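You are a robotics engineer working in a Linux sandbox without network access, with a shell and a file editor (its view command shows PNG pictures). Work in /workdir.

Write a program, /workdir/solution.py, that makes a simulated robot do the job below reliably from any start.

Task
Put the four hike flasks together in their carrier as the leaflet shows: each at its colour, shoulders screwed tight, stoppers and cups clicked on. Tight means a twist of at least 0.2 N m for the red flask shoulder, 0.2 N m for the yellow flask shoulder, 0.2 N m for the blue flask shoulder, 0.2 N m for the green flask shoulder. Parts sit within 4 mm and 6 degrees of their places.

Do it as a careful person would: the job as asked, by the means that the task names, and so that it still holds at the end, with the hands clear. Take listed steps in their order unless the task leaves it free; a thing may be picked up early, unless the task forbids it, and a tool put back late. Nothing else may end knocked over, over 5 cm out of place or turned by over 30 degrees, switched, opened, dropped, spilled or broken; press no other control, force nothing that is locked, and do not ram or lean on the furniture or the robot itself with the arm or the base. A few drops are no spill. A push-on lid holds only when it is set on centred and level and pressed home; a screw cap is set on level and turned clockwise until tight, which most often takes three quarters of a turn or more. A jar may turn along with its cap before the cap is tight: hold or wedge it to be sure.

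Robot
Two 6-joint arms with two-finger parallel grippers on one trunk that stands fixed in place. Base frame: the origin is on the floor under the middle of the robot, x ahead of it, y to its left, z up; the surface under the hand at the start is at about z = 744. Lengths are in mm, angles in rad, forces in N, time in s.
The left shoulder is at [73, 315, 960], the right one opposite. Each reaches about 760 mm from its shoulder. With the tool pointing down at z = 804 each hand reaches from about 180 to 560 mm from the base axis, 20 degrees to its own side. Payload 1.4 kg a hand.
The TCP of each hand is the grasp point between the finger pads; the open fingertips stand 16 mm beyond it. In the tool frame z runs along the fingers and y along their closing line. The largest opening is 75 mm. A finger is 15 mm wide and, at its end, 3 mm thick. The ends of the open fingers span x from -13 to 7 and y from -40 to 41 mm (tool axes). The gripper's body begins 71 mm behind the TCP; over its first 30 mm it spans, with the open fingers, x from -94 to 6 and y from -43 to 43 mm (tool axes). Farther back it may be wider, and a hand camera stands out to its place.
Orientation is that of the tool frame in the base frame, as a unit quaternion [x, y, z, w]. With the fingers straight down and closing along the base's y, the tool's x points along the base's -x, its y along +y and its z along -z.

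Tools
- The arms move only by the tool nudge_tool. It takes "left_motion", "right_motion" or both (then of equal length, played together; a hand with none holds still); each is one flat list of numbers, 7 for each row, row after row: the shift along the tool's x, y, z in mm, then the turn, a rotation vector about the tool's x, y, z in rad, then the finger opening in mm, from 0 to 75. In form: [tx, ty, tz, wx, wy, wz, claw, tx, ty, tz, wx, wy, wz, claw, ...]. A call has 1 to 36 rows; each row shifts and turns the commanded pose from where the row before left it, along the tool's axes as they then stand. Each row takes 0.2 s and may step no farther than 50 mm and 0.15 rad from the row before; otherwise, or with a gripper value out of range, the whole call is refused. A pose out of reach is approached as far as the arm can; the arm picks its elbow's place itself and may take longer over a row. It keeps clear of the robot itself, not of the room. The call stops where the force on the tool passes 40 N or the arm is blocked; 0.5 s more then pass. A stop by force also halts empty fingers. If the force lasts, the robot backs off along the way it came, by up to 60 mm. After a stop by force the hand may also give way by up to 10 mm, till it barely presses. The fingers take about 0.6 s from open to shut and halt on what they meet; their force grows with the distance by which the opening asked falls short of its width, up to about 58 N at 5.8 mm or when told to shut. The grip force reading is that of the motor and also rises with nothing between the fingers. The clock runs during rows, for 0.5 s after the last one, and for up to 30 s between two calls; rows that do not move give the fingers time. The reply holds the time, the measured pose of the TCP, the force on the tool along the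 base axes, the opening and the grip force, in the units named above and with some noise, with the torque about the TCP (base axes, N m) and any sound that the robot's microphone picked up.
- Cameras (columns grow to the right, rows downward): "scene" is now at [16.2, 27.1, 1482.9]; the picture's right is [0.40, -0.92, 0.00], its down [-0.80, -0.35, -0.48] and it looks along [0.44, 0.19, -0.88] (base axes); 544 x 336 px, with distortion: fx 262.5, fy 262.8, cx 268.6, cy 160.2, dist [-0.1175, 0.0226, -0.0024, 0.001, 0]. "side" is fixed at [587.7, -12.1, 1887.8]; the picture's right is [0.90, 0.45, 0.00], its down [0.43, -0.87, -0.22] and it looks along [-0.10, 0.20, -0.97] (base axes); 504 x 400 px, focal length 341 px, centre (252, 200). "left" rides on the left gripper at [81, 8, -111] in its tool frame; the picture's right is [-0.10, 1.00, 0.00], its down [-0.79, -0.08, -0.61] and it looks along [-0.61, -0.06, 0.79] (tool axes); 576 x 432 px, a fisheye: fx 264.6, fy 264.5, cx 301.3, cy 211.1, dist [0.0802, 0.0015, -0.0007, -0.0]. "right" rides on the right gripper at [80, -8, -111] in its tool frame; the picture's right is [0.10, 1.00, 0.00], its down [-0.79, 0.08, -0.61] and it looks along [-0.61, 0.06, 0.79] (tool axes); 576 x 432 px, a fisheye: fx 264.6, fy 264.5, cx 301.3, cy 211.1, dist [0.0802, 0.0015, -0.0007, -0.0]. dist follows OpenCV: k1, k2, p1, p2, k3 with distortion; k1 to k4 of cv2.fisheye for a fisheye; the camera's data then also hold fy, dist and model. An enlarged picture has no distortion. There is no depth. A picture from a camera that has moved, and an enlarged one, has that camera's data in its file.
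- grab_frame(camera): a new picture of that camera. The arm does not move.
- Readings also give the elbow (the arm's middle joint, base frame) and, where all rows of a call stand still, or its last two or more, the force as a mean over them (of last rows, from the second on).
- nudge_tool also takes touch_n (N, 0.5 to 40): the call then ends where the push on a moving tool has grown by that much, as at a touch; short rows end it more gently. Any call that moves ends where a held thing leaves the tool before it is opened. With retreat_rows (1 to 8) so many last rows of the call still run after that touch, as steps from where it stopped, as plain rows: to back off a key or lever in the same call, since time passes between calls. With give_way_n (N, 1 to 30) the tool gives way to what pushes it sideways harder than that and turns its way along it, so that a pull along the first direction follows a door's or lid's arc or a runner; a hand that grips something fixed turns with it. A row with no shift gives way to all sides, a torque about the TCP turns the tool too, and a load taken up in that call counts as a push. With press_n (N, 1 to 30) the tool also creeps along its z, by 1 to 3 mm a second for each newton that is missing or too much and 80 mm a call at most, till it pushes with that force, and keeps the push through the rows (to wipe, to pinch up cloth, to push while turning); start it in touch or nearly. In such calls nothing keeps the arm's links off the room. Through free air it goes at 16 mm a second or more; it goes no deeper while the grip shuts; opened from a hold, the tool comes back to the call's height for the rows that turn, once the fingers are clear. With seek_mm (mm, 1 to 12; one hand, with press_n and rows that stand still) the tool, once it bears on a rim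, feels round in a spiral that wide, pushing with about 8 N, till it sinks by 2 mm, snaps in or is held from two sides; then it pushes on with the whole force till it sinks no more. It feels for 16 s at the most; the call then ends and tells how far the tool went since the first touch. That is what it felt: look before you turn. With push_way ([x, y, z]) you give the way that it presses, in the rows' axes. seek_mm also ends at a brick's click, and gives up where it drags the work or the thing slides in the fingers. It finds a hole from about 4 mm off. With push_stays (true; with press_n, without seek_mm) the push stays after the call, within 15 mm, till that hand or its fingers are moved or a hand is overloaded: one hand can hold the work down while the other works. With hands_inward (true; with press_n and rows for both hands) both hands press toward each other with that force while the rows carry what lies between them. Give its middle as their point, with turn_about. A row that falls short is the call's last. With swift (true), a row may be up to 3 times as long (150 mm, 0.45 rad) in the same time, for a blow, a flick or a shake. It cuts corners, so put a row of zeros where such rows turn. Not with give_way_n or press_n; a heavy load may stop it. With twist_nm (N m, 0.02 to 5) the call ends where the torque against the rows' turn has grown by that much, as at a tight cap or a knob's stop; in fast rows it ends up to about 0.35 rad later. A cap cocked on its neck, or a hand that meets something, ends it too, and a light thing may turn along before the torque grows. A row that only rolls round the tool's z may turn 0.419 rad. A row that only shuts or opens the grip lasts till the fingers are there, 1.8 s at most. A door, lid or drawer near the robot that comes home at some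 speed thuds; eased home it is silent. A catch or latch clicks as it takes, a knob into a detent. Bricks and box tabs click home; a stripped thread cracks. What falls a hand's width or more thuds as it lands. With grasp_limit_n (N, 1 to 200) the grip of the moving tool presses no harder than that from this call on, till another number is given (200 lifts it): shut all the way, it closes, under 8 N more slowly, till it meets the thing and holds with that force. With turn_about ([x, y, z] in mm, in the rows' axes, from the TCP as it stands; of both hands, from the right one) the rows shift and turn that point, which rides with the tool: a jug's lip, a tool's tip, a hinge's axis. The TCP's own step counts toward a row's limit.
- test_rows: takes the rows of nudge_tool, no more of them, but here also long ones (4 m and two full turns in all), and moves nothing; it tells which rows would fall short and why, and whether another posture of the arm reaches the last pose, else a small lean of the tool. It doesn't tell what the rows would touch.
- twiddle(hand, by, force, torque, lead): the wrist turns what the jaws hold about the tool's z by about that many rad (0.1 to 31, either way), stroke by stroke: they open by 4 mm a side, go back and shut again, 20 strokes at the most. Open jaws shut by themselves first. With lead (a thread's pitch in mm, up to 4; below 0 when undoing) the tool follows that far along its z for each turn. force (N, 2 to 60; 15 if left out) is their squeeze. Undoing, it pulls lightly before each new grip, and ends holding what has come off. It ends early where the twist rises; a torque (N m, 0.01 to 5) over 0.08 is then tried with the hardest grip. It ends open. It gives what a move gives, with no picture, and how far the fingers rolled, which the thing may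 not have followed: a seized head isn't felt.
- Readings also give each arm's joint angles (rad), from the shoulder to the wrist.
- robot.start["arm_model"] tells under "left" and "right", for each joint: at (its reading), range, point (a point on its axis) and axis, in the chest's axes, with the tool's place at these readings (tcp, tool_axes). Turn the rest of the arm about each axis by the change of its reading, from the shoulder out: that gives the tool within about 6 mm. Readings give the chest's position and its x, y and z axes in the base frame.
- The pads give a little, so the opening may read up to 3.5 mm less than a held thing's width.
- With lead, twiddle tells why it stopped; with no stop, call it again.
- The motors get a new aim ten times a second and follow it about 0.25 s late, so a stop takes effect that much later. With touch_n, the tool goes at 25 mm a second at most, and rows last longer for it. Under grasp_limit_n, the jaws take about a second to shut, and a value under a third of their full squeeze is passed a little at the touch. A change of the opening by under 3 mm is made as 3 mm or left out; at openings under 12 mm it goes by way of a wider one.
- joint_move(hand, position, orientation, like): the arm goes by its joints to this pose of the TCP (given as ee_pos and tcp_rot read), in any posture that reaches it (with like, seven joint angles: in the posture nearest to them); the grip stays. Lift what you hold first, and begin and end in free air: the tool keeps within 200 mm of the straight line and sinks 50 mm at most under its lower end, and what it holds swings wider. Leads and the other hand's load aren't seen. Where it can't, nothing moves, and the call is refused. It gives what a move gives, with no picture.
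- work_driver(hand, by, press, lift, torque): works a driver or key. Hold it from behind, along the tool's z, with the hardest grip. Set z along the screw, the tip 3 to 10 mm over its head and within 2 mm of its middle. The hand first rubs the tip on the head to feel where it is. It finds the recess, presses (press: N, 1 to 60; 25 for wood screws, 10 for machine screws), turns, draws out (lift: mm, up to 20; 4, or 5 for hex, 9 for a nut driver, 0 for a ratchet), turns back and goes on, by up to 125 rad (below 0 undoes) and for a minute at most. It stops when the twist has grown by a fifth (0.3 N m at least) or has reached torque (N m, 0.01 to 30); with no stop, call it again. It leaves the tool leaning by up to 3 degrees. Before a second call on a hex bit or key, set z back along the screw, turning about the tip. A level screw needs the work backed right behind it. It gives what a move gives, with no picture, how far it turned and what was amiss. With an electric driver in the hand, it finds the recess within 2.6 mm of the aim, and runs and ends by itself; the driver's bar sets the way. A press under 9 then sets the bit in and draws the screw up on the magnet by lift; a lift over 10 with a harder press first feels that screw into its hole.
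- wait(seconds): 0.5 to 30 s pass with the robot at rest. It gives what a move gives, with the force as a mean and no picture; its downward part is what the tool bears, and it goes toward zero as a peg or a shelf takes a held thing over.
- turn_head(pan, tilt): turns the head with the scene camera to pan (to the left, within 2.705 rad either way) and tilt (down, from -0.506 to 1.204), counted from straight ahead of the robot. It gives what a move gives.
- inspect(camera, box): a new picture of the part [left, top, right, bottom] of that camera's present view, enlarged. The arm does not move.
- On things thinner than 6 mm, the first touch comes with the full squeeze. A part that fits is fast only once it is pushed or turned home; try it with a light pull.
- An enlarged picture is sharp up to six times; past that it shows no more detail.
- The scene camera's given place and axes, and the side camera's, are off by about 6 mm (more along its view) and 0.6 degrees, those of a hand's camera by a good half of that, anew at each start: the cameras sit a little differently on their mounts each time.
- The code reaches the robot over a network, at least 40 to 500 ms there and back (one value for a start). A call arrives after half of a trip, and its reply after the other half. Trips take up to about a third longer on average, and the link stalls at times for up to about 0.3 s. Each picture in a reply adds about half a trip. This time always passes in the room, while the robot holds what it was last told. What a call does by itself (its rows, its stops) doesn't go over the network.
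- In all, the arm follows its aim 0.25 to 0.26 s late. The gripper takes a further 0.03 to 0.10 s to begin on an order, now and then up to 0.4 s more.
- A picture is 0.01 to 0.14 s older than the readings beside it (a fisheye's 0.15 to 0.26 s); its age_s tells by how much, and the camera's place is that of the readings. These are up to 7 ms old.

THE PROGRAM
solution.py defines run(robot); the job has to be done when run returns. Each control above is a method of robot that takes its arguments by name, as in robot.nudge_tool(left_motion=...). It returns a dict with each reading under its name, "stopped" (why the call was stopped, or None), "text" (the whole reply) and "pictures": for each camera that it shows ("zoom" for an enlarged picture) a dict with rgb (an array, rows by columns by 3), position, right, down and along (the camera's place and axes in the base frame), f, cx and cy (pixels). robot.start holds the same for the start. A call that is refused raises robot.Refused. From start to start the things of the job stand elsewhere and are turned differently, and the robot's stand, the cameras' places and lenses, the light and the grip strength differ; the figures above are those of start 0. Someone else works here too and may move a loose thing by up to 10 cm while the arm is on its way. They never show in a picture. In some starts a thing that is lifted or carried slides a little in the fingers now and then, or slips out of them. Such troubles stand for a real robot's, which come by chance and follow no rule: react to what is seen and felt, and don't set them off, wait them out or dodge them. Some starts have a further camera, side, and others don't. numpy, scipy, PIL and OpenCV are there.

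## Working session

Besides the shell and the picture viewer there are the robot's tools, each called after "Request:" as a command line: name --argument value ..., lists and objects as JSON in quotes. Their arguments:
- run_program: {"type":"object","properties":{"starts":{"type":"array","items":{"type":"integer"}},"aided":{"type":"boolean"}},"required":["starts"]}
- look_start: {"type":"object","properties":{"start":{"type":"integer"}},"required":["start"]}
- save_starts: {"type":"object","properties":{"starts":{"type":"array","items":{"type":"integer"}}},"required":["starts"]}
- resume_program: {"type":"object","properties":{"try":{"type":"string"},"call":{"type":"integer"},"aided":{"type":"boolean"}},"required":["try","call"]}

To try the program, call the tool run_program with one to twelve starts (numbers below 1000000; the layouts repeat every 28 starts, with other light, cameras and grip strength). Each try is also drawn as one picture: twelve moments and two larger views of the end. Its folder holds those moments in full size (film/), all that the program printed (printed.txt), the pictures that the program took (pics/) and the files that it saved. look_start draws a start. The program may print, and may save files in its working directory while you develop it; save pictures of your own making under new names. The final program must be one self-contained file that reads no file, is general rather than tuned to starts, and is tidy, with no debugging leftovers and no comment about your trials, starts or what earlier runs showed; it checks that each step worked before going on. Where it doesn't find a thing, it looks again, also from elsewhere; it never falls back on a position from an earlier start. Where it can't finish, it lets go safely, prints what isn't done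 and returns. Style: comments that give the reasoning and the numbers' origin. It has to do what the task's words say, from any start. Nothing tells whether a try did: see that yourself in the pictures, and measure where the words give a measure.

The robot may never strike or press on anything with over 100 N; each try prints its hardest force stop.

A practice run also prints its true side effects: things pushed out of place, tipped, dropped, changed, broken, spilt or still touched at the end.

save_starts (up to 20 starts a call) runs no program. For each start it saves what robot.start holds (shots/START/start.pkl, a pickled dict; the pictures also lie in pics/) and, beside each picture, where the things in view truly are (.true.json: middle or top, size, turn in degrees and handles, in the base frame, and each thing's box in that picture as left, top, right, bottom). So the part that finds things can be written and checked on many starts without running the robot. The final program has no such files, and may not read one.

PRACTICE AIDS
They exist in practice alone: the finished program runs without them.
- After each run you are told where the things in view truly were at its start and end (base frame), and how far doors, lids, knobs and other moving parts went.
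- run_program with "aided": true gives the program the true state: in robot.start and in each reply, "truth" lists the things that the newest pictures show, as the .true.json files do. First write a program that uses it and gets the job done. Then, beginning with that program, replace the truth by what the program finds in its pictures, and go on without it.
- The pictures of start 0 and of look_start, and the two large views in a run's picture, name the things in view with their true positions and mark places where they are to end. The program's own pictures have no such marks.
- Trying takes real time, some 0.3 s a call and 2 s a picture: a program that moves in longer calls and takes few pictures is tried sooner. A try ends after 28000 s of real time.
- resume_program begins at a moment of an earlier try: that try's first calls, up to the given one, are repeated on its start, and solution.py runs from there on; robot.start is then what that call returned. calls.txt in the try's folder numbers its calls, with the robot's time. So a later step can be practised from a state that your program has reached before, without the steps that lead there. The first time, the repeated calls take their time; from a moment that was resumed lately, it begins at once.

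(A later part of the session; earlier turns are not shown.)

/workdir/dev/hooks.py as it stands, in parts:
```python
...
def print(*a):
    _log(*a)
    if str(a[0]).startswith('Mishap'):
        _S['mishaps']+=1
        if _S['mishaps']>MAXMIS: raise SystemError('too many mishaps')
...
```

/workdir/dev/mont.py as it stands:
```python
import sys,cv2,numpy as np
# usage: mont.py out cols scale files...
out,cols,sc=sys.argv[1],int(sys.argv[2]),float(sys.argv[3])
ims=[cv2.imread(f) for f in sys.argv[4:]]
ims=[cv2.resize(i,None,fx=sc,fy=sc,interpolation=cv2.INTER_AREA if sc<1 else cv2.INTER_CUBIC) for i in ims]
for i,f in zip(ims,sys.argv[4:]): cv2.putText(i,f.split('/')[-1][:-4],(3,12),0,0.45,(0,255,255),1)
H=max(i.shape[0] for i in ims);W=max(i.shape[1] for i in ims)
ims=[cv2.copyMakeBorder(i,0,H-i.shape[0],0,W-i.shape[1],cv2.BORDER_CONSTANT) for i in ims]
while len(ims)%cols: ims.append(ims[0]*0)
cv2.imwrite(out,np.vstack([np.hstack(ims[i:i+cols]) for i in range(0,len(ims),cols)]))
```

Request:
run_program --starts '[0,3,4,5,6,7,8,9,10,11,12,13]' --aided true

```text
start 0: the program ran to its end; ended at 2654 s after 1023 calls; force stops 0; side effects: none; picture: runs/032_start0/film.png
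truly, at the start (base frame, mm): flask carrier middle [492.0, 189.0, 764.0], turned -88.0 degrees; red flask case middle [518.0, 518.0, 807.0], turned 1.0 degrees; flask liner middle [502.0, -258.0, 817.0], turned 17.0 degrees; yellow flask case middle [533.0, 414.0, 807.0], turned 107.0 degrees; flask liner middle [607.0, 141.0, 817.0], turned 63.0 degrees; blue flask case middle [328.0, 557.0, 807.0], turned -89.0 degrees; flask liner middle [491.0, -172.0, 817.0], turned -16.0 degrees; green flask case middle [625.0, 663.0, 807.0], turned 148.0 degrees; flask liner middle [509.0, -71.0, 817.0], turned -71.0 degrees; red flask shoulder middle [311.0, 469.0, 764.0], turned -5.0 degrees; flask stopper middle [426.0, 406.0, 759.0], turned 69.0 degrees; red flask cup middle [332.0, -217.0, 768.0], turned -93.0 degrees; yellow flask shoulder middle [275.0, 269.0, 764.0], turned 17.0 degrees; flask stopper middle [365.0, 265.0, 759.0], turned -75.0 degrees; yellow flask cup middle [307.0, -98.0, 768.0], turned 30.0 degrees; blue flask shoulder middle [236.0, 580.0, 764.0], turned -11.0 degrees
truly, at the end (base frame, mm): flask carrier middle [492.0, 188.0, 764.0], turned -88.0 degrees; red flask case middle [498.0, 309.0, 814.0], turned -173.0 degrees; flask liner middle [497.0, 309.0, 829.0], turned -96.0 degrees; yellow flask case middle [500.0, 230.0, 814.0], turned -37.0 degrees; flask liner middle [505.0, 69.0, 829.0], turned -82.0 degrees; blue flask case middle [503.0, 150.0, 814.0], turned 35.0 degrees; flask liner middle [500.0, 231.0, 829.0], turned -88.0 degrees; green flask case middle [506.0, 70.0, 814.0], turned -24.0 degrees; flask liner middle [503.0, 149.0, 829.0], turned 148.0 degrees; red flask shoulder middle [498.0, 309.0, 885.0], turned 131.0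 degrees; flask stopper middle [497.0, 309.0, 904.0], turned 47.0 degrees; red flask cup middle [498.0, 309.0, 905.0], turned -67.0 degrees; yellow flask shoulder middle [500.0, 230.0, 885.0], turned -33.0 degrees; flask stopper middle [503.0, 149.0, 904.0], turned -89.0 degrees; yellow flask cup middle [500.0, 230.0, 905.0], turned 52.0 degrees; blue flask shoulder middle [503.0, 150.0, 885.0], turned 128.0 degrees
[5, 5, 5, 5] mishaps 2 real 4863

start 3: the program ran to its end; ended at 2103 s after 857 calls; force stops 0; side effects: none; picture: runs/032_start3/film.png
truly, at the start (base frame, mm): flask carrier middle [477.0, 232.0, 760.0], turned -96.0 degrees; red flask case middle [462.0, 704.0, 802.0], turned -84.0 degrees; flask liner middle [596.0, 123.0, 813.0], turned -50.0 degrees; yellow flask case middle [606.0, 231.0, 802.0], turned -140.0 degrees; flask liner middle [517.0, -139.0, 813.0], turned -43.0 degrees; blue flask case middle [449.0, 574.0, 802.0], turned 100.0 degrees; flask liner middle [445.0, -41.0, 813.0], turned 139.0 degrees; green flask case middle [511.0, 452.0, 802.0], turned -122.0 degrees; flask liner middle [468.0, -243.0, 813.0], turned -54.0 degrees; red flask shoulder middle [354.0, 490.0, 760.0], turned -99.0 degrees; flask stopper middle [389.0, 333.0, 755.0], turned -89.0 degrees; red flask cup middle [295.0, -231.0, 763.0], turned 0.0 degrees; yellow flask shoulder middle [315.0, 302.0, 760.0], turned -166.0 degrees; flask stopper middle [307.0, 223.0, 755.0], turned -75.0 degrees; yellow flask cup middle [358.0, -88.0, 763.0], turned -93.0 degrees; blue flask shoulder middle [352.0, 588.0, 760.0], turned 4.0 degrees
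truly, at the end (base frame, mm): flask carrier middle [476.0, 232.0, 760.0], turned -96.0 degrees; red flask case middle [499.0, 351.0, 809.0], turned 68.0 degrees; flask liner middle [499.0, 350.0, 825.0], turned 178.0 degrees; yellow flask case middle [491.0, 271.0, 809.0], turned 52.0 degrees; flask liner middle [480.0, 190.0, 825.0], turned -78.0 degrees; blue flask case middle [481.0, 191.0, 809.0], turned -13.0 degrees; flask liner middle [472.0, 112.0, 825.0], turned -7.0 degrees; green flask case middle [472.0, 112.0, 809.0], turned 13.0 degrees; flask liner middle [491.0, 271.0, 825.0], turned -168.0 degrees; red flask shoulder middle [499.0, 351.0, 880.0], turned 52.0 degrees; flask stopper middle [480.0, 190.0, 899.0], turned -111.0 degrees; red flask cup middle [499.0, 351.0, 900.0], turned 108.0 degrees; yellow flask shoulder middle [491.0, 271.0, 880.0], turned -41.0 degrees; flask stopper middle [499.0, 350.0, 899.0], turned 17.0 degrees; yellow flask cup middle [491.0, 271.0, 900.0], turned 2.0 degrees; blue flask shoulder middle [481.0, 191.0, 880.0], turned -163.0 degrees
[5, 5, 5, 5] mishaps 0 real 4157

start 4: the program ran to its end; ended at 2151 s after 854 calls; force stops 0; side effects: none; picture: runs/032_start4/film.png
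truly, at the start (base frame, mm): flask carrier middle [538.0, 193.0, 765.0], turned -95.0 degrees; red flask case middle [391.0, 705.0, 807.0], turned 124.0 degrees; flask liner middle [633.0, 28.0, 818.0], turned 144.0 degrees; yellow flask case middle [656.0, 300.0, 807.0], turned 67.0 degrees; flask liner middle [493.0, -166.0, 818.0], turned 94.0 degrees; blue flask case middle [628.0, 645.0, 807.0], turned -108.0 degrees; flask liner middle [636.0, 120.0, 818.0], turned 32.0 degrees; green flask case middle [563.0, 456.0, 807.0], turned -93.0 degrees; flask liner middle [395.0, -84.0, 818.0], turned 83.0 degrees; red flask shoulder middle [365.0, 477.0, 765.0], turned -72.0 degrees; flask stopper middle [440.0, 288.0, 760.0], turned -71.0 degrees; red flask cup middle [321.0, -175.0, 768.0], turned -92.0 degrees; yellow flask shoulder middle [337.0, 241.0, 765.0], turned -77.0 degrees; flask stopper middle [449.0, 221.0, 760.0], turned 24.0 degrees; yellow flask cup middle [301.0, -82.0, 768.0], turned -65.0 degrees; blue flask shoulder middle [517.0, 599.0, 765.0], turned -112.0 degrees
truly, at the end (base frame, mm): flask carrier middle [537.0, 193.0, 765.0], turned -95.0 degrees; red flask case middle [558.0, 310.0, 814.0], turned -87.0 degrees; flask liner middle [551.0, 232.0, 830.0], turned -5.0 degrees; yellow flask case middle [551.0, 233.0, 814.0], turned -118.0 degrees; flask liner middle [558.0, 310.0, 830.0], turned -22.0 degrees; blue flask case middle [543.0, 153.0, 814.0], turned 46.0 degrees; flask liner middle [542.0, 153.0, 830.0], turned -133.0 degrees; green flask case middle [535.0, 73.0, 814.0], turned 124.0 degrees; flask liner middle [535.0, 74.0, 830.0], turned 4.0 degrees; red flask shoulder middle [558.0, 310.0, 885.0], turned 97.0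 degrees; flask stopper middle [535.0, 74.0, 904.0], turned -91.0 degrees; red flask cup middle [558.0, 310.0, 906.0], turned -11.0 degrees; yellow flask shoulder middle [551.0, 233.0, 885.0], turned 140.0 degrees; flask stopper middle [551.0, 232.0, 904.0], turned 16.0 degrees; yellow flask cup middle [551.0, 233.0, 906.0], turned -42.0 degrees; blue flask shoulder middle [543.0, 153.0, 885.0], turned 29.0 degrees
[5, 5, 5, 5] mishaps 0 real 4275

start 5: the program ran to its end; ended at 1069 s after 481 calls; force stops 0; side effects: none; picture: runs/032_start5/film.png
truly, at the start (base frame, mm): flask carrier middle [587.0, 303.0, 759.0], turned 72.0 degrees; red flask case middle [470.0, 572.0, 801.0], turned -8.0 degrees; flask liner middle [516.0, -152.0, 812.0], turned 174.0 degrees; yellow flask case middle [614.0, 540.0, 801.0], turned -147.0 degrees; flask liner middle [477.0, 7.0, 812.0], turned -3.0 degrees; blue flask case middle [568.0, 652.0, 801.0], turned 88.0 degrees; flask liner middle [444.0, -76.0, 812.0], turned -176.0 degrees; green flask case middle [527.0, 790.0, 801.0], turned -39.0 degrees; flask liner middle [697.0, -3.0, 812.0], turned 15.0 degrees; red flask shoulder middle [356.0, 546.0, 759.0], turned -27.0 degrees; flask stopper middle [437.0, 368.0, 754.0], turned -90.0 degrees; red flask cup middle [388.0, -162.0, 762.0], turned -114.0 degrees; yellow flask shoulder middle [366.0, 314.0, 759.0], turned 102.0 degrees; flask stopper middle [434.0, 311.0, 754.0], turned -81.0 degrees; yellow flask cup middle [358.0, -5.0, 762.0], turned -57.0 degrees; blue flask shoulder middle [373.0, 679.0, 759.0], turned -126.0 degrees
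truly, at the end (base frame, mm): flask carrier middle [587.0, 303.0, 759.0], turned 72.0 degrees; red flask case middle [540.0, 192.0, 808.0], turned -57.0 degrees; flask liner middle [516.0, -152.0, 812.0], turned 174.0 degrees; yellow flask case middle [565.0, 269.0, 808.0], turned -177.0 degrees; flask liner middle [447.0, 120.0, 812.0], turned 10.0 degrees; blue flask case middle [589.0, 344.0, 808.0], turned 65.0 degrees; flask liner middle [444.0, -76.0, 812.0], turned -176.0 degrees; green flask case middle [615.0, 420.0, 808.0], turned -95.0 degrees; flask liner middle [697.0, -3.0, 812.0], turned 15.0 degrees; red flask shoulder middle [356.0, 546.0, 759.0], turned -27.0 degrees; flask stopper middle [437.0, 368.0, 754.0], turned -90.0 degrees; red flask cup middle [388.0, -162.0, 762.0], turned -114.0 degrees; yellow flask shoulder middle [366.0, 314.0, 759.0], turned 102.0 degrees; flask stopper middle [434.0, 311.0, 754.0], turned -81.0 degrees; yellow flask cup middle [358.0, -5.0, 762.0], turned -57.0 degrees; blue flask shoulder middle [373.0, 679.0, 759.0], turned -126.0 degrees
[1, 1, 1, 1] mishaps 7 real 1909

start 6: the program ran to its end; ended at 964 s after 458 calls; force stops 0; side effects: none; picture: runs/032_start6/film.png
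truly, at the start (base frame, mm): flask carrier middle [584.0, 264.0, 755.0], turned -90.0 degrees; red flask case middle [419.0, 478.0, 798.0], turned -66.0 degrees; flask liner middle [658.0, -65.0, 808.0], turned 76.0 degrees; yellow flask case middle [529.0, 529.0, 798.0], turned -1.0 degrees; flask liner middle [490.0, -57.0, 808.0], turned 123.0 degrees; blue flask case middle [652.0, 573.0, 798.0], turned 136.0 degrees; flask liner middle [584.0, -149.0, 808.0], turned -18.0 degrees; green flask case middle [417.0, 634.0, 798.0], turned 94.0 degrees; flask liner middle [432.0, -164.0, 808.0], turned 97.0 degrees; red flask shoulder middle [326.0, 528.0, 755.0], turned 18.0 degrees; flask stopper middle [475.0, 361.0, 750.0], turned -76.0 degrees; red flask cup middle [330.0, -126.0, 759.0], turned -107.0 degrees; yellow flask shoulder middle [360.0, 333.0, 755.0], turned 159.0 degrees; flask stopper middle [485.0, 286.0, 750.0], turned 10.0 degrees; yellow flask cup middle [448.0, 33.0, 759.0], turned -69.0 degrees; blue flask shoulder middle [273.0, 669.0, 755.0], turned 143.0 degrees
truly, at the end (base frame, mm): flask carrier middle [584.0, 264.0, 755.0], turned -90.0 degrees; red flask case middle [592.0, 384.0, 805.0], turned -80.0 degrees; flask liner middle [658.0, -65.0, 808.0], turned 76.0 degrees; yellow flask case middle [593.0, 304.0, 805.0], turned -30.0 degrees; flask liner middle [450.0, 473.0, 808.0], turned -168.0 degrees; blue flask case middle [593.0, 224.0, 805.0], turned 115.0 degrees; flask liner middle [584.0, -149.0, 808.0], turned -18.0 degrees; green flask case middle [595.0, 143.0, 805.0], turned 34.0 degrees; flask liner middle [432.0, -164.0, 808.0], turned 97.0 degrees; red flask shoulder middle [326.0, 528.0, 755.0], turned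 18.0 degrees; flask stopper middle [475.0, 361.0, 750.0], turned -76.0 degrees; red flask cup middle [330.0, -126.0, 759.0], turned -107.0 degrees; yellow flask shoulder middle [360.0, 333.0, 755.0], turned 159.0 degrees; flask stopper middle [485.0, 286.0, 750.0], turned 10.0 degrees; yellow flask cup middle [448.0, 33.0, 759.0], turned -69.0 degrees; blue flask shoulder middle [273.0, 669.0, 755.0], turned 143.0 degrees
[1, 1, 1, 1] mishaps 7 real 1842

start 7: the program ran to its end; ended at 2667 s after 1083 calls; force stops 0; side effects: none; picture: runs/032_start7/film.png
truly, at the start (base frame, mm): flask carrier middle [493.0, 217.0, 755.0], turned -73.0 degrees; red flask case middle [485.0, 675.0, 797.0], turned -114.0 degrees; flask liner middle [521.0, -142.0, 808.0], turned -121.0 degrees; yellow flask case middle [636.0, 503.0, 797.0], turned -18.0 degrees; flask liner middle [516.0, -8.0, 808.0], turned 175.0 degrees; blue flask case middle [231.0, 630.0, 797.0], turned 52.0 degrees; flask liner middle [612.0, -124.0, 808.0], turned 137.0 degrees; green flask case middle [337.0, 476.0, 797.0], turned -37.0 degrees; flask liner middle [422.0, -253.0, 808.0], turned -71.0 degrees; red flask shoulder middle [226.0, 446.0, 755.0], turned -164.0 degrees; flask stopper middle [321.0, 270.0, 750.0], turned -93.0 degrees; red flask cup middle [425.0, -171.0, 758.0], turned 1.0 degrees; yellow flask shoulder middle [336.0, 360.0, 755.0], turned 175.0 degrees; flask stopper middle [346.0, 197.0, 750.0], turned -102.0 degrees; yellow flask cup middle [233.0, 7.0, 758.0], turned -146.0 degrees; blue flask shoulder middle [189.0, 532.0, 755.0], turned -77.0 degrees
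truly, at the end (base frame, mm): flask carrier middle [492.0, 217.0, 755.0], turned -73.0 degrees; red flask case middle [467.0, 334.0, 804.0], turned 87.0 degrees; flask liner middle [513.0, 183.0, 820.0], turned 173.0 degrees; yellow flask case middle [490.0, 259.0, 804.0], turned -122.0 degrees; flask liner middle [536.0, 105.0, 820.0], turned 30.0 degrees; blue flask case middle [513.0, 182.0, 804.0], turned -111.0 degrees; flask liner middle [466.0, 334.0, 820.0], turned 58.0 degrees; green flask case middle [537.0, 106.0, 804.0], turned 85.0 degrees; flask liner middle [489.0, 259.0, 820.0], turned -113.0 degrees; red flask shoulder middle [467.0, 334.0, 875.0], turned 42.0 degrees; flask stopper middle [489.0, 259.0, 894.0], turned -75.0 degrees; red flask cup middle [467.0, 334.0, 896.0], turned 38.0 degrees; yellow flask shoulder middle [490.0, 259.0, 875.0], turned 44.0 degrees; flask stopper middle [513.0, 183.0, 894.0], turned -90.0 degrees; yellow flask cup middle [490.0, 259.0, 896.0], turned -41.0 degrees; blue flask shoulder middle [513.0, 182.0, 875.0], turned 53.0 degrees
[5, 5, 5, 5] mishaps 3 real 4937

start 8: the program ran to its end; ended at 1072 s after 459 calls; force stops 0; side effects: none; picture: runs/032_start8/film.png
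truly, at the start (base frame, mm): flask carrier middle [501.0, 144.0, 766.0], turned -94.0 degrees; red flask case middle [562.0, 397.0, 809.0], turned -58.0 degrees; flask liner middle [625.0, -232.0, 819.0], turned 104.0 degrees; yellow flask case middle [518.0, 546.0, 809.0], turned -94.0 degrees; flask liner middle [546.0, -152.0, 819.0], turned -131.0 degrees; blue flask case middle [678.0, 410.0, 809.0], turned -76.0 degrees; flask liner middle [614.0, 17.0, 819.0], turned 12.0 degrees; green flask case middle [622.0, 238.0, 809.0], turned 134.0 degrees; flask liner middle [510.0, -293.0, 819.0], turned 37.0 degrees; red flask shoulder middle [339.0, 423.0, 766.0], turned 148.0 degrees; flask stopper middle [411.0, 280.0, 761.0], turned -109.0 degrees; red flask cup middle [369.0, -252.0, 770.0], turned -55.0 degrees; yellow flask shoulder middle [298.0, 198.0, 766.0], turned -112.0 degrees; flask stopper middle [397.0, 214.0, 761.0], turned -81.0 degrees; yellow flask cup middle [436.0, -123.0, 770.0], turned 75.0 degrees; blue flask shoulder middle [359.0, 618.0, 766.0], turned -50.0 degrees
truly, at the end (base frame, mm): flask carrier middle [501.0, 144.0, 766.0], turned -94.0 degrees; red flask case middle [521.0, 263.0, 816.0], turned -68.0 degrees; flask liner middle [625.0, -232.0, 819.0], turned 104.0 degrees; yellow flask case middle [515.0, 183.0, 816.0], turned -136.0 degrees; flask liner middle [546.0, -152.0, 819.0], turned -131.0 degrees; blue flask case middle [508.0, 103.0, 816.0], turned -96.0 degrees; flask liner middle [458.0, 472.0, 819.0], turned 63.0 degrees; green flask case middle [502.0, 23.0, 816.0], turned 93.0 degrees; flask liner middle [510.0, -293.0, 819.0], turned 37.0 degrees; red flask shoulder middle [339.0, 423.0, 766.0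], turned 148.0 degrees; flask stopper middle [411.0, 280.0, 761.0], turned -109.0 degrees; red flask cup middle [369.0, -252.0, 770.0], turned -55.0 degrees; yellow flask shoulder middle [298.0, 198.0, 766.0], turned -112.0 degrees; flask stopper middle [397.0, 214.0, 761.0], turned -81.0 degrees; yellow flask cup middle [436.0, -123.0, 770.0], turned 75.0 degrees; blue flask shoulder middle [359.0, 618.0, 766.0], turned -50.0 degrees
[1, 1, 1, 1] mishaps 7 real 1962

start 9: the program ran to its end; ended at 1050 s after 486 calls; force stops 0; side effects: none; picture: runs/032_start9/film.png
truly, at the start (base frame, mm): flask carrier middle [557.0, 277.0, 769.0], turned -87.0 degrees; red flask case middle [474.0, 515.0, 811.0], turned -17.0 degrees; flask liner middle [543.0, -13.0, 822.0], turned -114.0 degrees; yellow flask case middle [672.0, 317.0, 811.0], turned 98.0 degrees; flask liner middle [518.0, -193.0, 822.0], turned 14.0 degrees; blue flask case middle [602.0, 789.0, 811.0], turned -73.0 degrees; flask liner middle [595.0, -107.0, 822.0], turned 30.0 degrees; green flask case middle [658.0, 586.0, 811.0], turned 176.0 degrees; flask liner middle [697.0, -11.0, 822.0], turned -17.0 degrees; red flask shoulder middle [375.0, 554.0, 769.0], turned -103.0 degrees; flask stopper middle [437.0, 421.0, 764.0], turned -81.0 degrees; red flask cup middle [407.0, -104.0, 772.0], turned -101.0 degrees; yellow flask shoulder middle [331.0, 359.0, 769.0], turned 3.0 degrees; flask stopper middle [424.0, 347.0, 764.0], turned -94.0 degrees; yellow flask cup middle [421.0, -16.0, 772.0], turned -79.0 degrees; blue flask shoulder middle [314.0, 661.0, 769.0], turned -97.0 degrees
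truly, at the end (base frame, mm): flask carrier middle [557.0, 277.0, 769.0], turned -87.0 degrees; red flask case middle [560.0, 398.0, 818.0], turned -31.0 degrees; flask liner middle [384.0, 149.0, 822.0], turned -67.0 degrees; yellow flask case middle [564.0, 319.0, 818.0], turned 98.0 degrees; flask liner middle [518.0, -193.0, 822.0], turned 14.0 degrees; blue flask case middle [569.0, 238.0, 818.0], turned -101.0 degrees; flask liner middle [595.0, -107.0, 822.0], turned 30.0 degrees; green flask case middle [574.0, 158.0, 818.0], turned 132.0 degrees; flask liner middle [697.0, -11.0, 822.0], turned -17.0 degrees; red flask shoulder middle [375.0, 554.0, 769.0], turned -103.0 degrees; flask stopper middle [437.0, 421.0, 764.0], turned -81.0 degrees; red flask cup middle [407.0, -104.0, 772.0], turned -101.0 degrees; yellow flask shoulder middle [331.0, 359.0, 769.0], turned 3.0 degrees; flask stopper middle [424.0, 347.0, 764.0], turned -94.0 degrees; yellow flask cup middle [421.0, -16.0, 772.0], turned -79.0 degrees; blue flask shoulder middle [314.0, 661.0, 769.0], turned -97.0 degrees
[1, 1, 1, 1] mishaps 7 real 1909

start 10: the program ran to its end; ended at 2765 s after 1130 calls; force stops 0; side effects: none; picture: runs/032_start10/film.png
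truly, at the start (base frame, mm): flask carrier middle [594.0, 191.0, 757.0], turned -92.0 degrees; red flask case middle [597.0, 504.0, 799.0], turned -19.0 degrees; flask liner middle [713.0, 172.0, 810.0], turned -113.0 degrees; yellow flask case middle [560.0, 631.0, 799.0], turned 144.0 degrees; flask liner middle [579.0, -226.0, 810.0], turned 169.0 degrees; blue flask case middle [718.0, 463.0, 799.0], turned 92.0 degrees; flask liner middle [660.0, -89.0, 810.0], turned 38.0 degrees; green flask case middle [422.0, 658.0, 799.0], turned -140.0 degrees; flask liner middle [420.0, -118.0, 810.0], turned 100.0 degrees; red flask shoulder middle [368.0, 479.0, 757.0], turned -1.0 degrees; flask stopper middle [482.0, 323.0, 752.0], turned -99.0 degrees; red flask cup middle [487.0, -257.0, 760.0], turned -16.0 degrees; yellow flask shoulder middle [411.0, 258.0, 757.0], turned -75.0 degrees; flask stopper middle [454.0, 105.0, 752.0], turned -98.0 degrees; yellow flask cup middle [323.0, -77.0, 760.0], turned 10.0 degrees; blue flask shoulder middle [484.0, 525.0, 757.0], turned -95.0 degrees
truly, at the end (base frame, mm): flask carrier middle [593.0, 191.0, 757.0], turned -92.0 degrees; red flask case middle [607.0, 311.0, 806.0], turned -114.0 degrees; flask liner middle [601.0, 151.0, 822.0], turned -180.0 degrees; yellow flask case middle [605.0, 232.0, 806.0], turned 40.0 degrees; flask liner middle [607.0, 312.0, 822.0], turned 154.0 degrees; blue flask case middle [601.0, 152.0, 806.0], turned 16.0 degrees; flask liner middle [604.0, 232.0, 822.0], turned -5.0 degrees; green flask case middle [598.0, 72.0, 806.0], turned 86.0 degrees; flask liner middle [597.0, 72.0, 822.0], turned 59.0 degrees; red flask shoulder middle [607.0, 311.0, 877.0], turned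 -110.0 degrees; flask stopper middle [597.0, 72.0, 896.0], turned -126.0 degrees; red flask cup middle [607.0, 311.0, 897.0], turned 9.0 degrees; yellow flask shoulder middle [605.0, 232.0, 877.0], turned -131.0 degrees; flask stopper middle [604.0, 232.0, 896.0], turned -86.0 degrees; yellow flask cup middle [605.0, 232.0, 897.0], turned 40.0 degrees; blue flask shoulder middle [601.0, 152.0, 877.0], turned 151.0 degrees
[5, 5, 5, 5] mishaps 3 real 5207

start 11: the program ran to its end; ended at 2492 s after 1017 calls; force stops 0; side effects: none; picture: runs/032_start11/film.png
truly, at the start (base frame, mm): flask carrier middle [564.0, 183.0, 761.0], turned -94.0 degrees; red flask case middle [532.0, 427.0, 803.0], turned -112.0 degrees; flask liner middle [654.0, -99.0, 814.0], turned 138.0 degrees; yellow flask case middle [686.0, 232.0, 803.0], turned 124.0 degrees; flask liner middle [513.0, -95.0, 814.0], turned 133.0 degrees; blue flask case middle [465.0, 535.0, 803.0], turned -61.0 degrees; flask liner middle [449.0, -315.0, 814.0], turned -75.0 degrees; green flask case middle [745.0, 436.0, 803.0], turned 117.0 degrees; flask liner middle [773.0, -224.0, 814.0], turned -130.0 degrees; red flask shoulder middle [367.0, 520.0, 761.0], turned 110.0 degrees; flask stopper middle [448.0, 277.0, 756.0], turned -95.0 degrees; red flask cup middle [386.0, -225.0, 764.0], turned 27.0 degrees; yellow flask shoulder middle [345.0, 274.0, 761.0], turned -50.0 degrees; flask stopper middle [466.0, 207.0, 756.0], turned -8.0 degrees; yellow flask cup middle [408.0, -72.0, 764.0], turned -93.0 degrees; blue flask shoulder middle [496.0, 666.0, 761.0], turned -24.0 degrees
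truly, at the end (base frame, mm): flask carrier middle [564.0, 183.0, 761.0], turned -94.0 degrees; red flask case middle [582.0, 303.0, 810.0], turned 169.0 degrees; flask liner middle [571.0, 143.0, 826.0], turned 92.0 degrees; yellow flask case middle [577.0, 222.0, 810.0], turned 36.0 degrees; flask liner middle [565.0, 64.0, 826.0], turned 63.0 degrees; blue flask case middle [571.0, 143.0, 810.0], turned -170.0 degrees; flask liner middle [578.0, 222.0, 826.0], turned -87.0 degrees; green flask case middle [565.0, 63.0, 810.0], turned 22.0 degrees; flask liner middle [582.0, 303.0, 826.0], turned -123.0 degrees; red flask shoulder middle [582.0, 303.0, 881.0], turned 19.0 degrees; flask stopper middle [565.0, 64.0, 900.0], turned -113.0 degrees; red flask cup middle [582.0, 303.0, 902.0], turned 41.0 degrees; yellow flask shoulder middle [577.0, 222.0, 881.0], turned -119.0 degrees; flask stopper middle [582.0, 303.0, 900.0], turned 52.0 degrees; yellow flask cup middle [577.0, 222.0, 902.0], turned -82.0 degrees; blue flask shoulder middle [571.0, 143.0, 881.0], turned -143.0 degrees
[5, 5, 5, 5] mishaps 1 real 4716

start 12: the program ran to its end; ended at 2674 s after 1080 calls; force stops 0; side effects: none; picture: runs/032_start12/film.png
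truly, at the start (base frame, mm): flask carrier middle [558.0, 103.0, 761.0], turned -96.0 degrees; red flask case middle [488.0, 442.0, 804.0], turned 3.0 degrees; flask liner middle [534.0, -269.0, 814.0], turned 145.0 degrees; yellow flask case middle [686.0, 276.0, 804.0], turned 81.0 degrees; flask liner middle [685.0, -25.0, 814.0], turned 85.0 degrees; blue flask case middle [555.0, 546.0, 804.0], turned -102.0 degrees; flask liner middle [650.0, -222.0, 814.0], turned 166.0 degrees; green flask case middle [747.0, 523.0, 804.0], turned -150.0 degrees; flask liner middle [453.0, -117.0, 814.0], turned -3.0 degrees; red flask shoulder middle [389.0, 482.0, 761.0], turned -48.0 degrees; flask stopper middle [484.0, 291.0, 756.0], turned -93.0 degrees; red flask cup middle [354.0, -219.0, 765.0], turned -171.0 degrees; yellow flask shoulder middle [373.0, 216.0, 761.0], turned -63.0 degrees; flask stopper middle [478.0, 225.0, 756.0], turned -86.0 degrees; yellow flask cup middle [348.0, -113.0, 765.0], turned 87.0 degrees; blue flask shoulder middle [422.0, 579.0, 761.0], turned -100.0 degrees
truly, at the end (base frame, mm): flask carrier middle [558.0, 103.0, 761.0], turned -96.0 degrees; red flask case middle [579.0, 221.0, 811.0], turned -118.0 degrees; flask liner middle [563.0, 63.0, 826.0], turned 122.0 degrees; yellow flask case middle [571.0, 142.0, 811.0], turned -59.0 degrees; flask liner middle [580.0, 221.0, 826.0], turned 29.0 degrees; blue flask case middle [563.0, 63.0, 811.0], turned 141.0 degrees; flask liner middle [571.0, 142.0, 826.0], turned 65.0 degrees; green flask case middle [554.0, -18.0, 811.0], turned 120.0 degrees; flask liner middle [554.0, -17.0, 826.0], turned -53.0 degrees; red flask shoulder middle [579.0, 221.0, 881.0], turned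 179.0 degrees; flask stopper middle [571.0, 142.0, 900.0], turned -95.0 degrees; red flask cup middle [579.0, 221.0, 902.0], turned -149.0 degrees; yellow flask shoulder middle [571.0, 142.0, 881.0], turned 168.0 degrees; flask stopper middle [580.0, 221.0, 900.0], turned -93.0 degrees; yellow flask cup middle [571.0, 142.0, 902.0], turned 127.0 degrees; blue flask shoulder middle [563.0, 63.0, 881.0], turned 135.0 degrees
[5, 5, 5, 5] mishaps 1 real 5088

start 13: the program ran to its end; ended at 462 s after 231 calls; force stops 0; side effects: none; picture: runs/032_start13/film.png
truly, at the start (base frame, mm): flask carrier middle [559.0, 249.0, 755.0], turned 100.0 degrees; red flask case middle [481.0, 648.0, 798.0], turned 83.0 degrees; flask liner middle [590.0, -17.0, 808.0], turned -83.0 degrees; yellow flask case middle [432.0, 508.0, 798.0], turned -86.0 degrees; flask liner middle [523.0, 8.0, 808.0], turned -170.0 degrees; blue flask case middle [654.0, 709.0, 798.0], turned 53.0 degrees; flask liner middle [575.0, -240.0, 808.0], turned 28.0 degrees; green flask case middle [374.0, 714.0, 798.0], turned 161.0 degrees; flask liner middle [579.0, -145.0, 808.0], turned 167.0 degrees; red flask shoulder middle [328.0, 520.0, 755.0], turned -54.0 degrees; flask stopper middle [381.0, 386.0, 750.0], turned -125.0 degrees; red flask cup middle [489.0, -148.0, 759.0], turned 86.0 degrees; yellow flask shoulder middle [306.0, 319.0, 755.0], turned 77.0 degrees; flask stopper middle [394.0, 277.0, 750.0], turned -155.0 degrees; yellow flask cup middle [398.0, -45.0, 759.0], turned 125.0 degrees; blue flask shoulder middle [306.0, 620.0, 755.0], turned -99.0 degrees
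truly, at the end (base frame, mm): flask carrier middle [559.0, 249.0, 755.0], turned 100.0 degrees; red flask case middle [618.0, 519.0, 766.0], turned 56.0 degrees; flask liner middle [590.0, -17.0, 808.0], turned -83.0 degrees; yellow flask case middle [556.0, 208.0, 805.0], turned -120.0 degrees; flask liner middle [523.0, 8.0, 808.0], turned -170.0 degrees; blue flask case middle [542.0, 286.0, 805.0], turned 23.0 degrees; flask liner middle [575.0, -240.0, 808.0], turned 28.0 degrees; green flask case middle [529.0, 366.0, 805.0], turned 116.0 degrees; flask liner middle [579.0, -145.0, 808.0], turned 167.0 degrees; red flask shoulder middle [328.0, 520.0, 755.0], turned -54.0 degrees; flask stopper middle [381.0, 386.0, 750.0], turned -125.0 degrees; red flask cup middle [489.0, -148.0, 759.0], turned 86.0 degrees; yellow flask shoulder middle [306.0, 319.0, 755.0], turned 77.0 degrees; flask stopper middle [394.0, 277.0, 750.0], turned -155.0 degrees; yellow flask cup middle [398.0, -45.0, 759.0], turned 125.0 degrees; blue flask shoulder middle [306.0, 620.0, 755.0], turned -99.0 degrees
[0, 1, 1, 1] mishaps 8 real 1006
```

```bash
cd /workdir; cat > dev/mis.sh <<'E'
#!/bin/bash
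for d in /workdir/runs/$1_start*; do echo "== ${d##*start} $(tail -n1 $d/printed.txt)"; grep -E "Mishap|SLID${2}" $d/log.txt | sed 's/Mishap: //; s/; the commanded.*//' | cut -c1-150 | awk '{k=$0; sub(/^[^ ]* /,"",k); if(k==p){c++}else{if(c)print "   x" c; c=0; print}; p=k} END{if(c)print "   x" c}'; done
E
chmod +x dev/mis.sh; dev/mis.sh 032
```

```text
== 0 [5, 5, 5, 5] mishaps 2 real 4863
179/457 the carrier is no longer where it was.
   x1
== 10 [5, 5, 5, 5] mishaps 3 real 5207
248/596   SLID liner [-17.9   1.3 -13.9] [ 0.8 13.4  0.5] 0.83
294/710 the liner does not go into the yellow flask.
306/734 the liner is no longer where it was.
869/2153 the stopper did not click.
== 11 [5, 5, 5, 5] mishaps 1 real 4716
365/903 the red shoulder is no longer where it was.
== 12 [5, 5, 5, 5] mishaps 1 real 5088
270/650 the carrier is no longer where it was.
== 13 [0, 1, 1, 1] mishaps 8 real 1006
110/269 the left arm stopped in row 10 (left hand): the held thing left the tool
157/396 none of the parts that are due can be found and reached.
   x6
== 3 [5, 5, 5, 5] mishaps 0 real 4157
== 4 [5, 5, 5, 5] mishaps 0 real 4275
== 5 [1, 1, 1, 1] mishaps 7 real 1909
171/409 the carrier is no longer where it was.
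   x6
== 6 [1, 1, 1, 1] mishaps 7 real 1842
167/396 the carrier is no longer where it was.
   x6
== 7 [5, 5, 5, 5] mishaps 3 real 4937
650/1631 the right arm would meet the robot.
825/2066 the stopper did not click.
939/2331 the blue cup is no longer where it was.
== 8 [1, 1, 1, 1] mishaps 7 real 1962
165/414 the carrier is no longer where it was.
   x6
== 9 [1, 1, 1, 1] mishaps 7 real 1909
190/457 the carrier is no longer where it was.
   x6
```

```bash
cd /workdir; python dev/mont.py /tmp/m.jpg 3 1 runs/032_start0/v0179.jpg runs/032_start5/v0171.jpg runs/032_start6/v0167.jpg runs/032_start8/v0165.jpg runs/032_start9/v0190.jpg runs/032_start12/v0270.jpg
```

```text
(no output)
```

View /tmp/m.jpg

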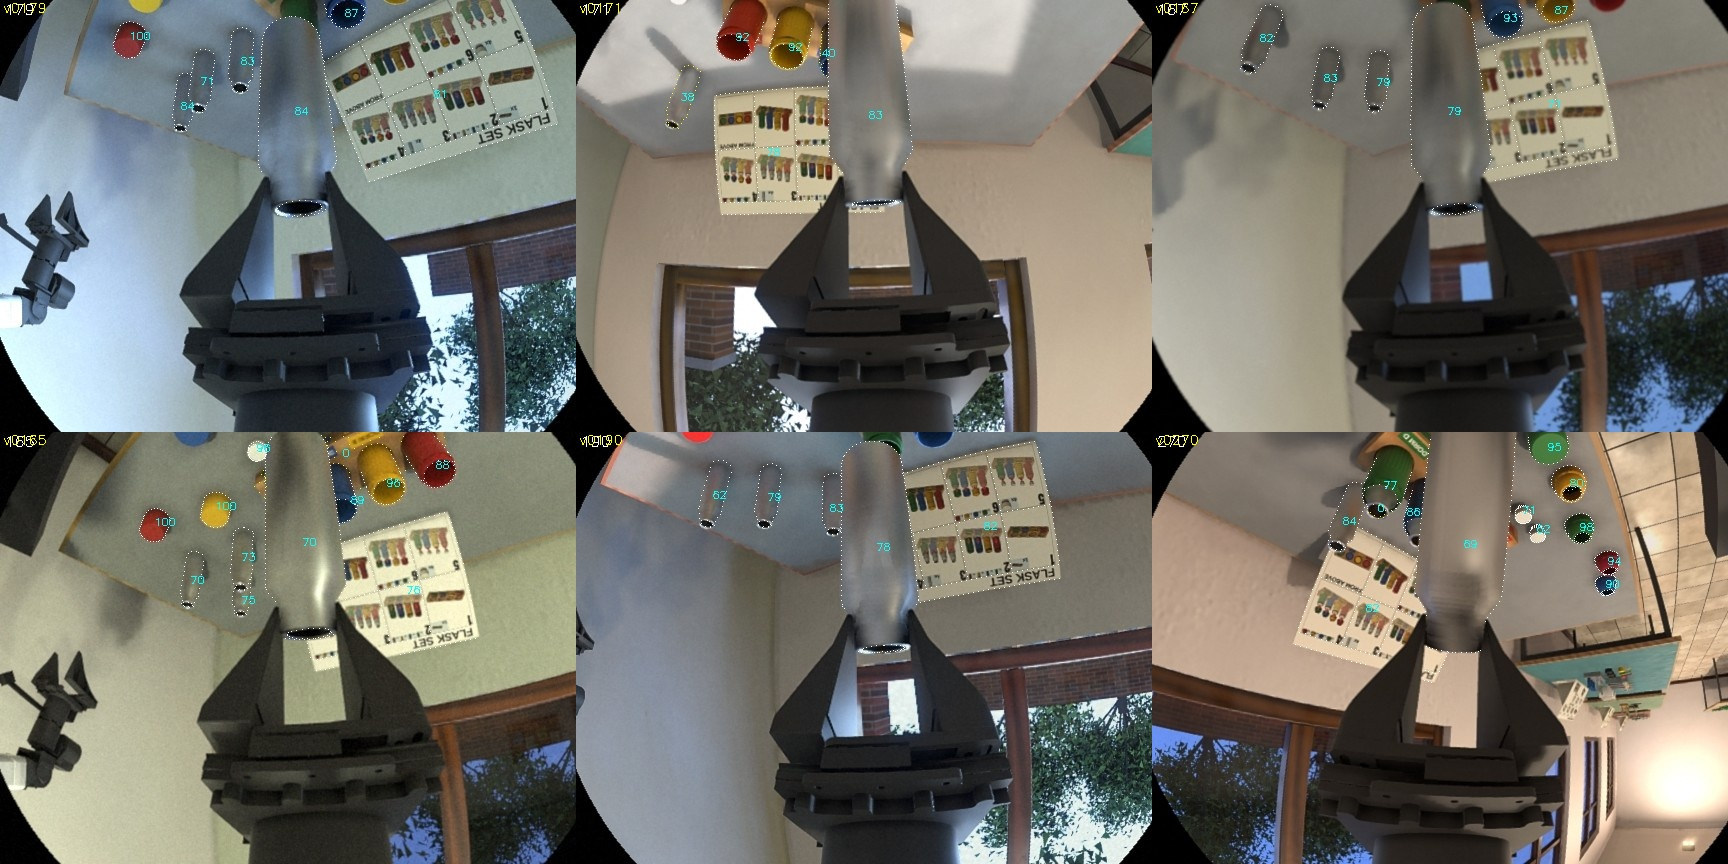

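```bash
cd /workdir; awk '$1+0>=100 && $1+0<=160' runs/032_start13/log.txt | grep -v settle | cut -c1-190 | head -14; ls runs/032_start13/state*; ls runs/031_start1/state* | tail -3; cat > /tmp/a.py <<'E'
import cv2,numpy as np,sys
a=cv2.imread('/workdir/runs/032_start13/v0167.jpg'); b=cv2.imread('/workdir/runs/031_start1/v0182.jpg'); print(a.shape)
h,w=a.shape[:2]
cv2.imwrite('/tmp/m.jpg',np.vstack([x[:int(h*.6),int(w*.1):int(w*.9)] for x in (a,b)]))
E
python /tmp/a.py
```

```text
100/243   look 3/3 red case est[482. 651. 799.] err[0.7 2.6 1.1] tilt 0.0/0
105/256   look 3/3 red case est[482. 650. 799.] err[1.5 1.9 1.1] tilt 0.0/0
107/262   closed 58.5 pad in part [ 0.2  0.2 97.3] red case est[482. 650. 799.] err[1.4 2.  1.2] tilt 0.1/0
110/269   TEXT nudge_tool ['stopped in row 10 (left hand): the held thing left the tool; the commanded pose is now the measured one'] [0.0, -0.8, -0.6] [-1.1, -0.3, 0.4]
110/269 Mishap: the left arm stopped in row 10 (left hand): the held thing left the tool; the commanded pose is now the measured one.
126/288   look 21/21
126/288 MOVE blue case -> blue left tilt 1.1 cost 10.9 real 702
129/324   look 1/1 blue case est[656. 709. 799.] err[1.9 0.3 0.9] tilt 0.0/0
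134/338   look 1/1 blue case est[653. 706. 799.] err[-1.4 -2.7  0.9] tilt 0.0/0
138/350   closed 58.3 pad in part [  0.4   0.2 100.1] blue case est[652. 706. 799.] err[-2.6 -0.8  0.7] tilt 0.0/0
142/360   look 6/6 blue case:0.89 blue case est[539. 289. 877.] err[-1.5  1.3  0.7] tilt 1.4/1
143/360   look 6/6 blue case:0.88 blue case est[539. 289. 877.] err[-1.1  1.3  0.7] tilt 1.6/1
146/366   look 6/7 blue case:0.86 blue case est[538. 288. 849.] err[-1.   1.7  1.2] tilt 0.8/0
148/370   look 7/7 blue case:0.82 blue case est[539. 288. 847.] err[-1.   1.4  1. ] tilt 0.2/1
runs/032_start13/state0043.pkl
runs/032_start13/state0069.pkl
runs/032_start13/state0097.pkl
runs/032_start13/state0126.pkl
runs/032_start13/state0157.pkl
runs/032_start13/state0171.pkl
runs/032_start13/state0181.pkl
runs/032_start13/state0191.pkl
runs/032_start13/state0201.pkl
runs/032_start13/state0211.pkl
runs/032_start13/state0221.pkl
runs/031_start1/state0162.pkl
runs/031_start1/state0172.pkl
runs/031_start1/state0182.pkl[ WARN:0@0.009] global loadsave.cpp:275 findDecoder imread_('/workdir/runs/032_start13/v0167.jpg'): can't open/read file: check file path/integrity
Traceback (most recent call last):
  File "/tmp/a.py", line 2, in <module>
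    a=cv2.imread('/workdir/runs/032_start13/v0167.jpg'); b=cv2.imread('/workdir/runs/031_start1/v0182.jpg'); print(a.shape)
                                                                                                                   ^^^^^^^
AttributeError: 'NoneType' object has no attribute 'shape'
```

View /tmp/m.jpg

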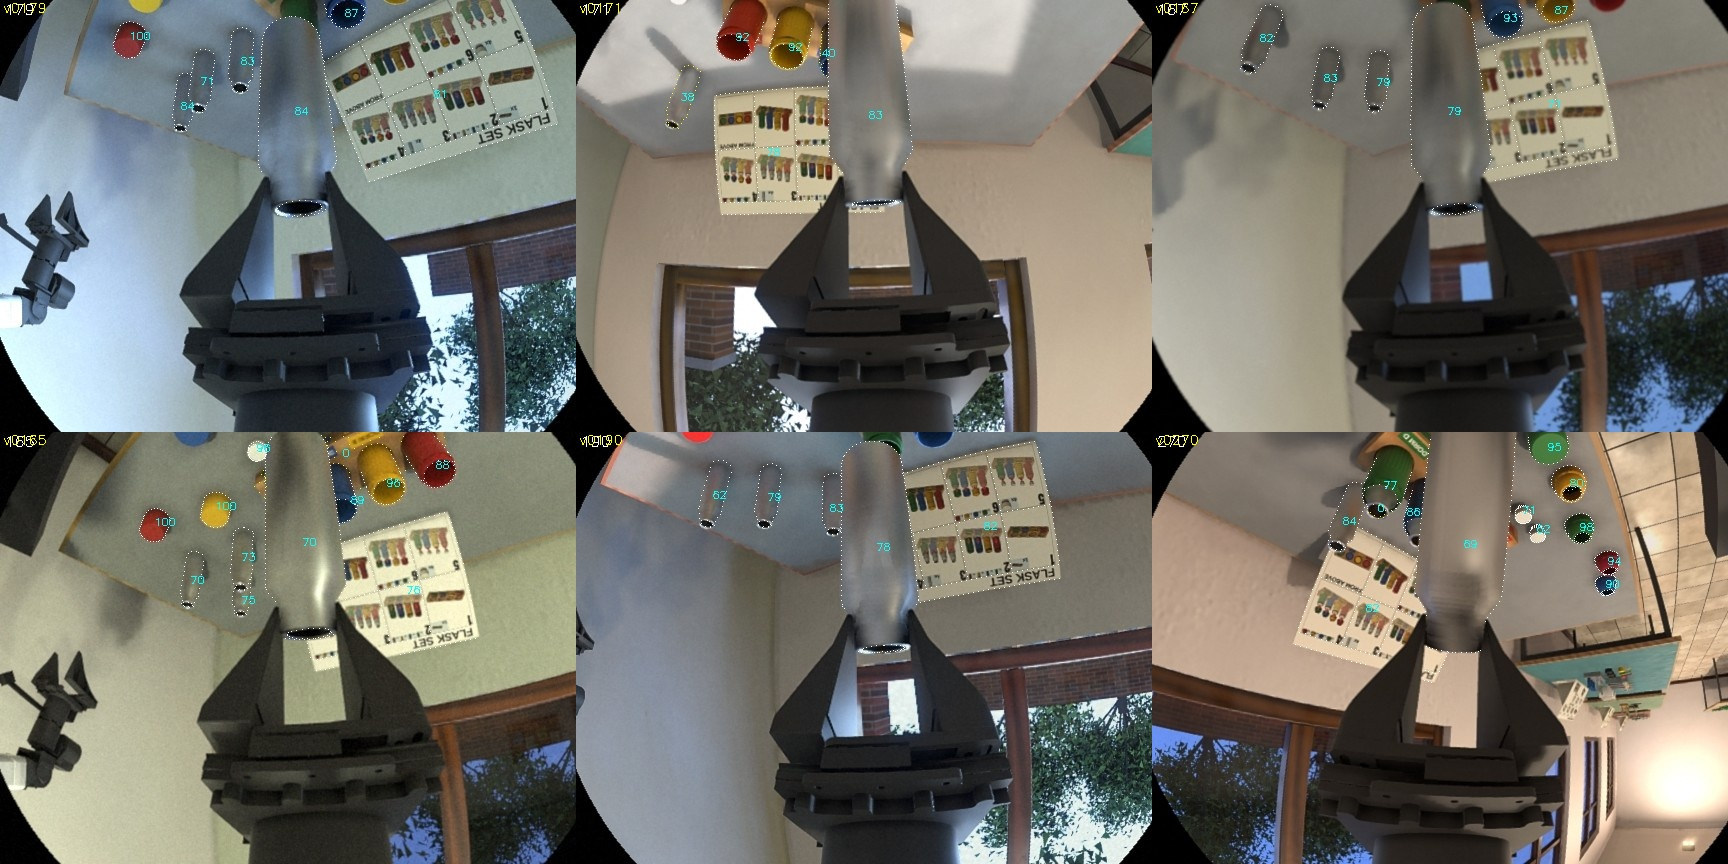

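```bash
cd /workdir; cat > /tmp/a.py <<'E'
import cv2,numpy as np,sys
a=cv2.imread('/workdir/runs/032_start13/v0171.jpg'); b=cv2.imread('/workdir/runs/031_start1/v0182.jpg'); print(a.shape,b.shape)
cv2.imwrite('/tmp/m.jpg',np.vstack([cv2.resize(x[int(x.shape[0]*.1):int(x.shape[0]*.7),int(x.shape[1]*.1):int(x.shape[1]*.9)],(1100,510)) for x in (a,b)]))
E
python /tmp/a.py
```

```text
(978, 1610, 3) (967, 1592, 3)
```

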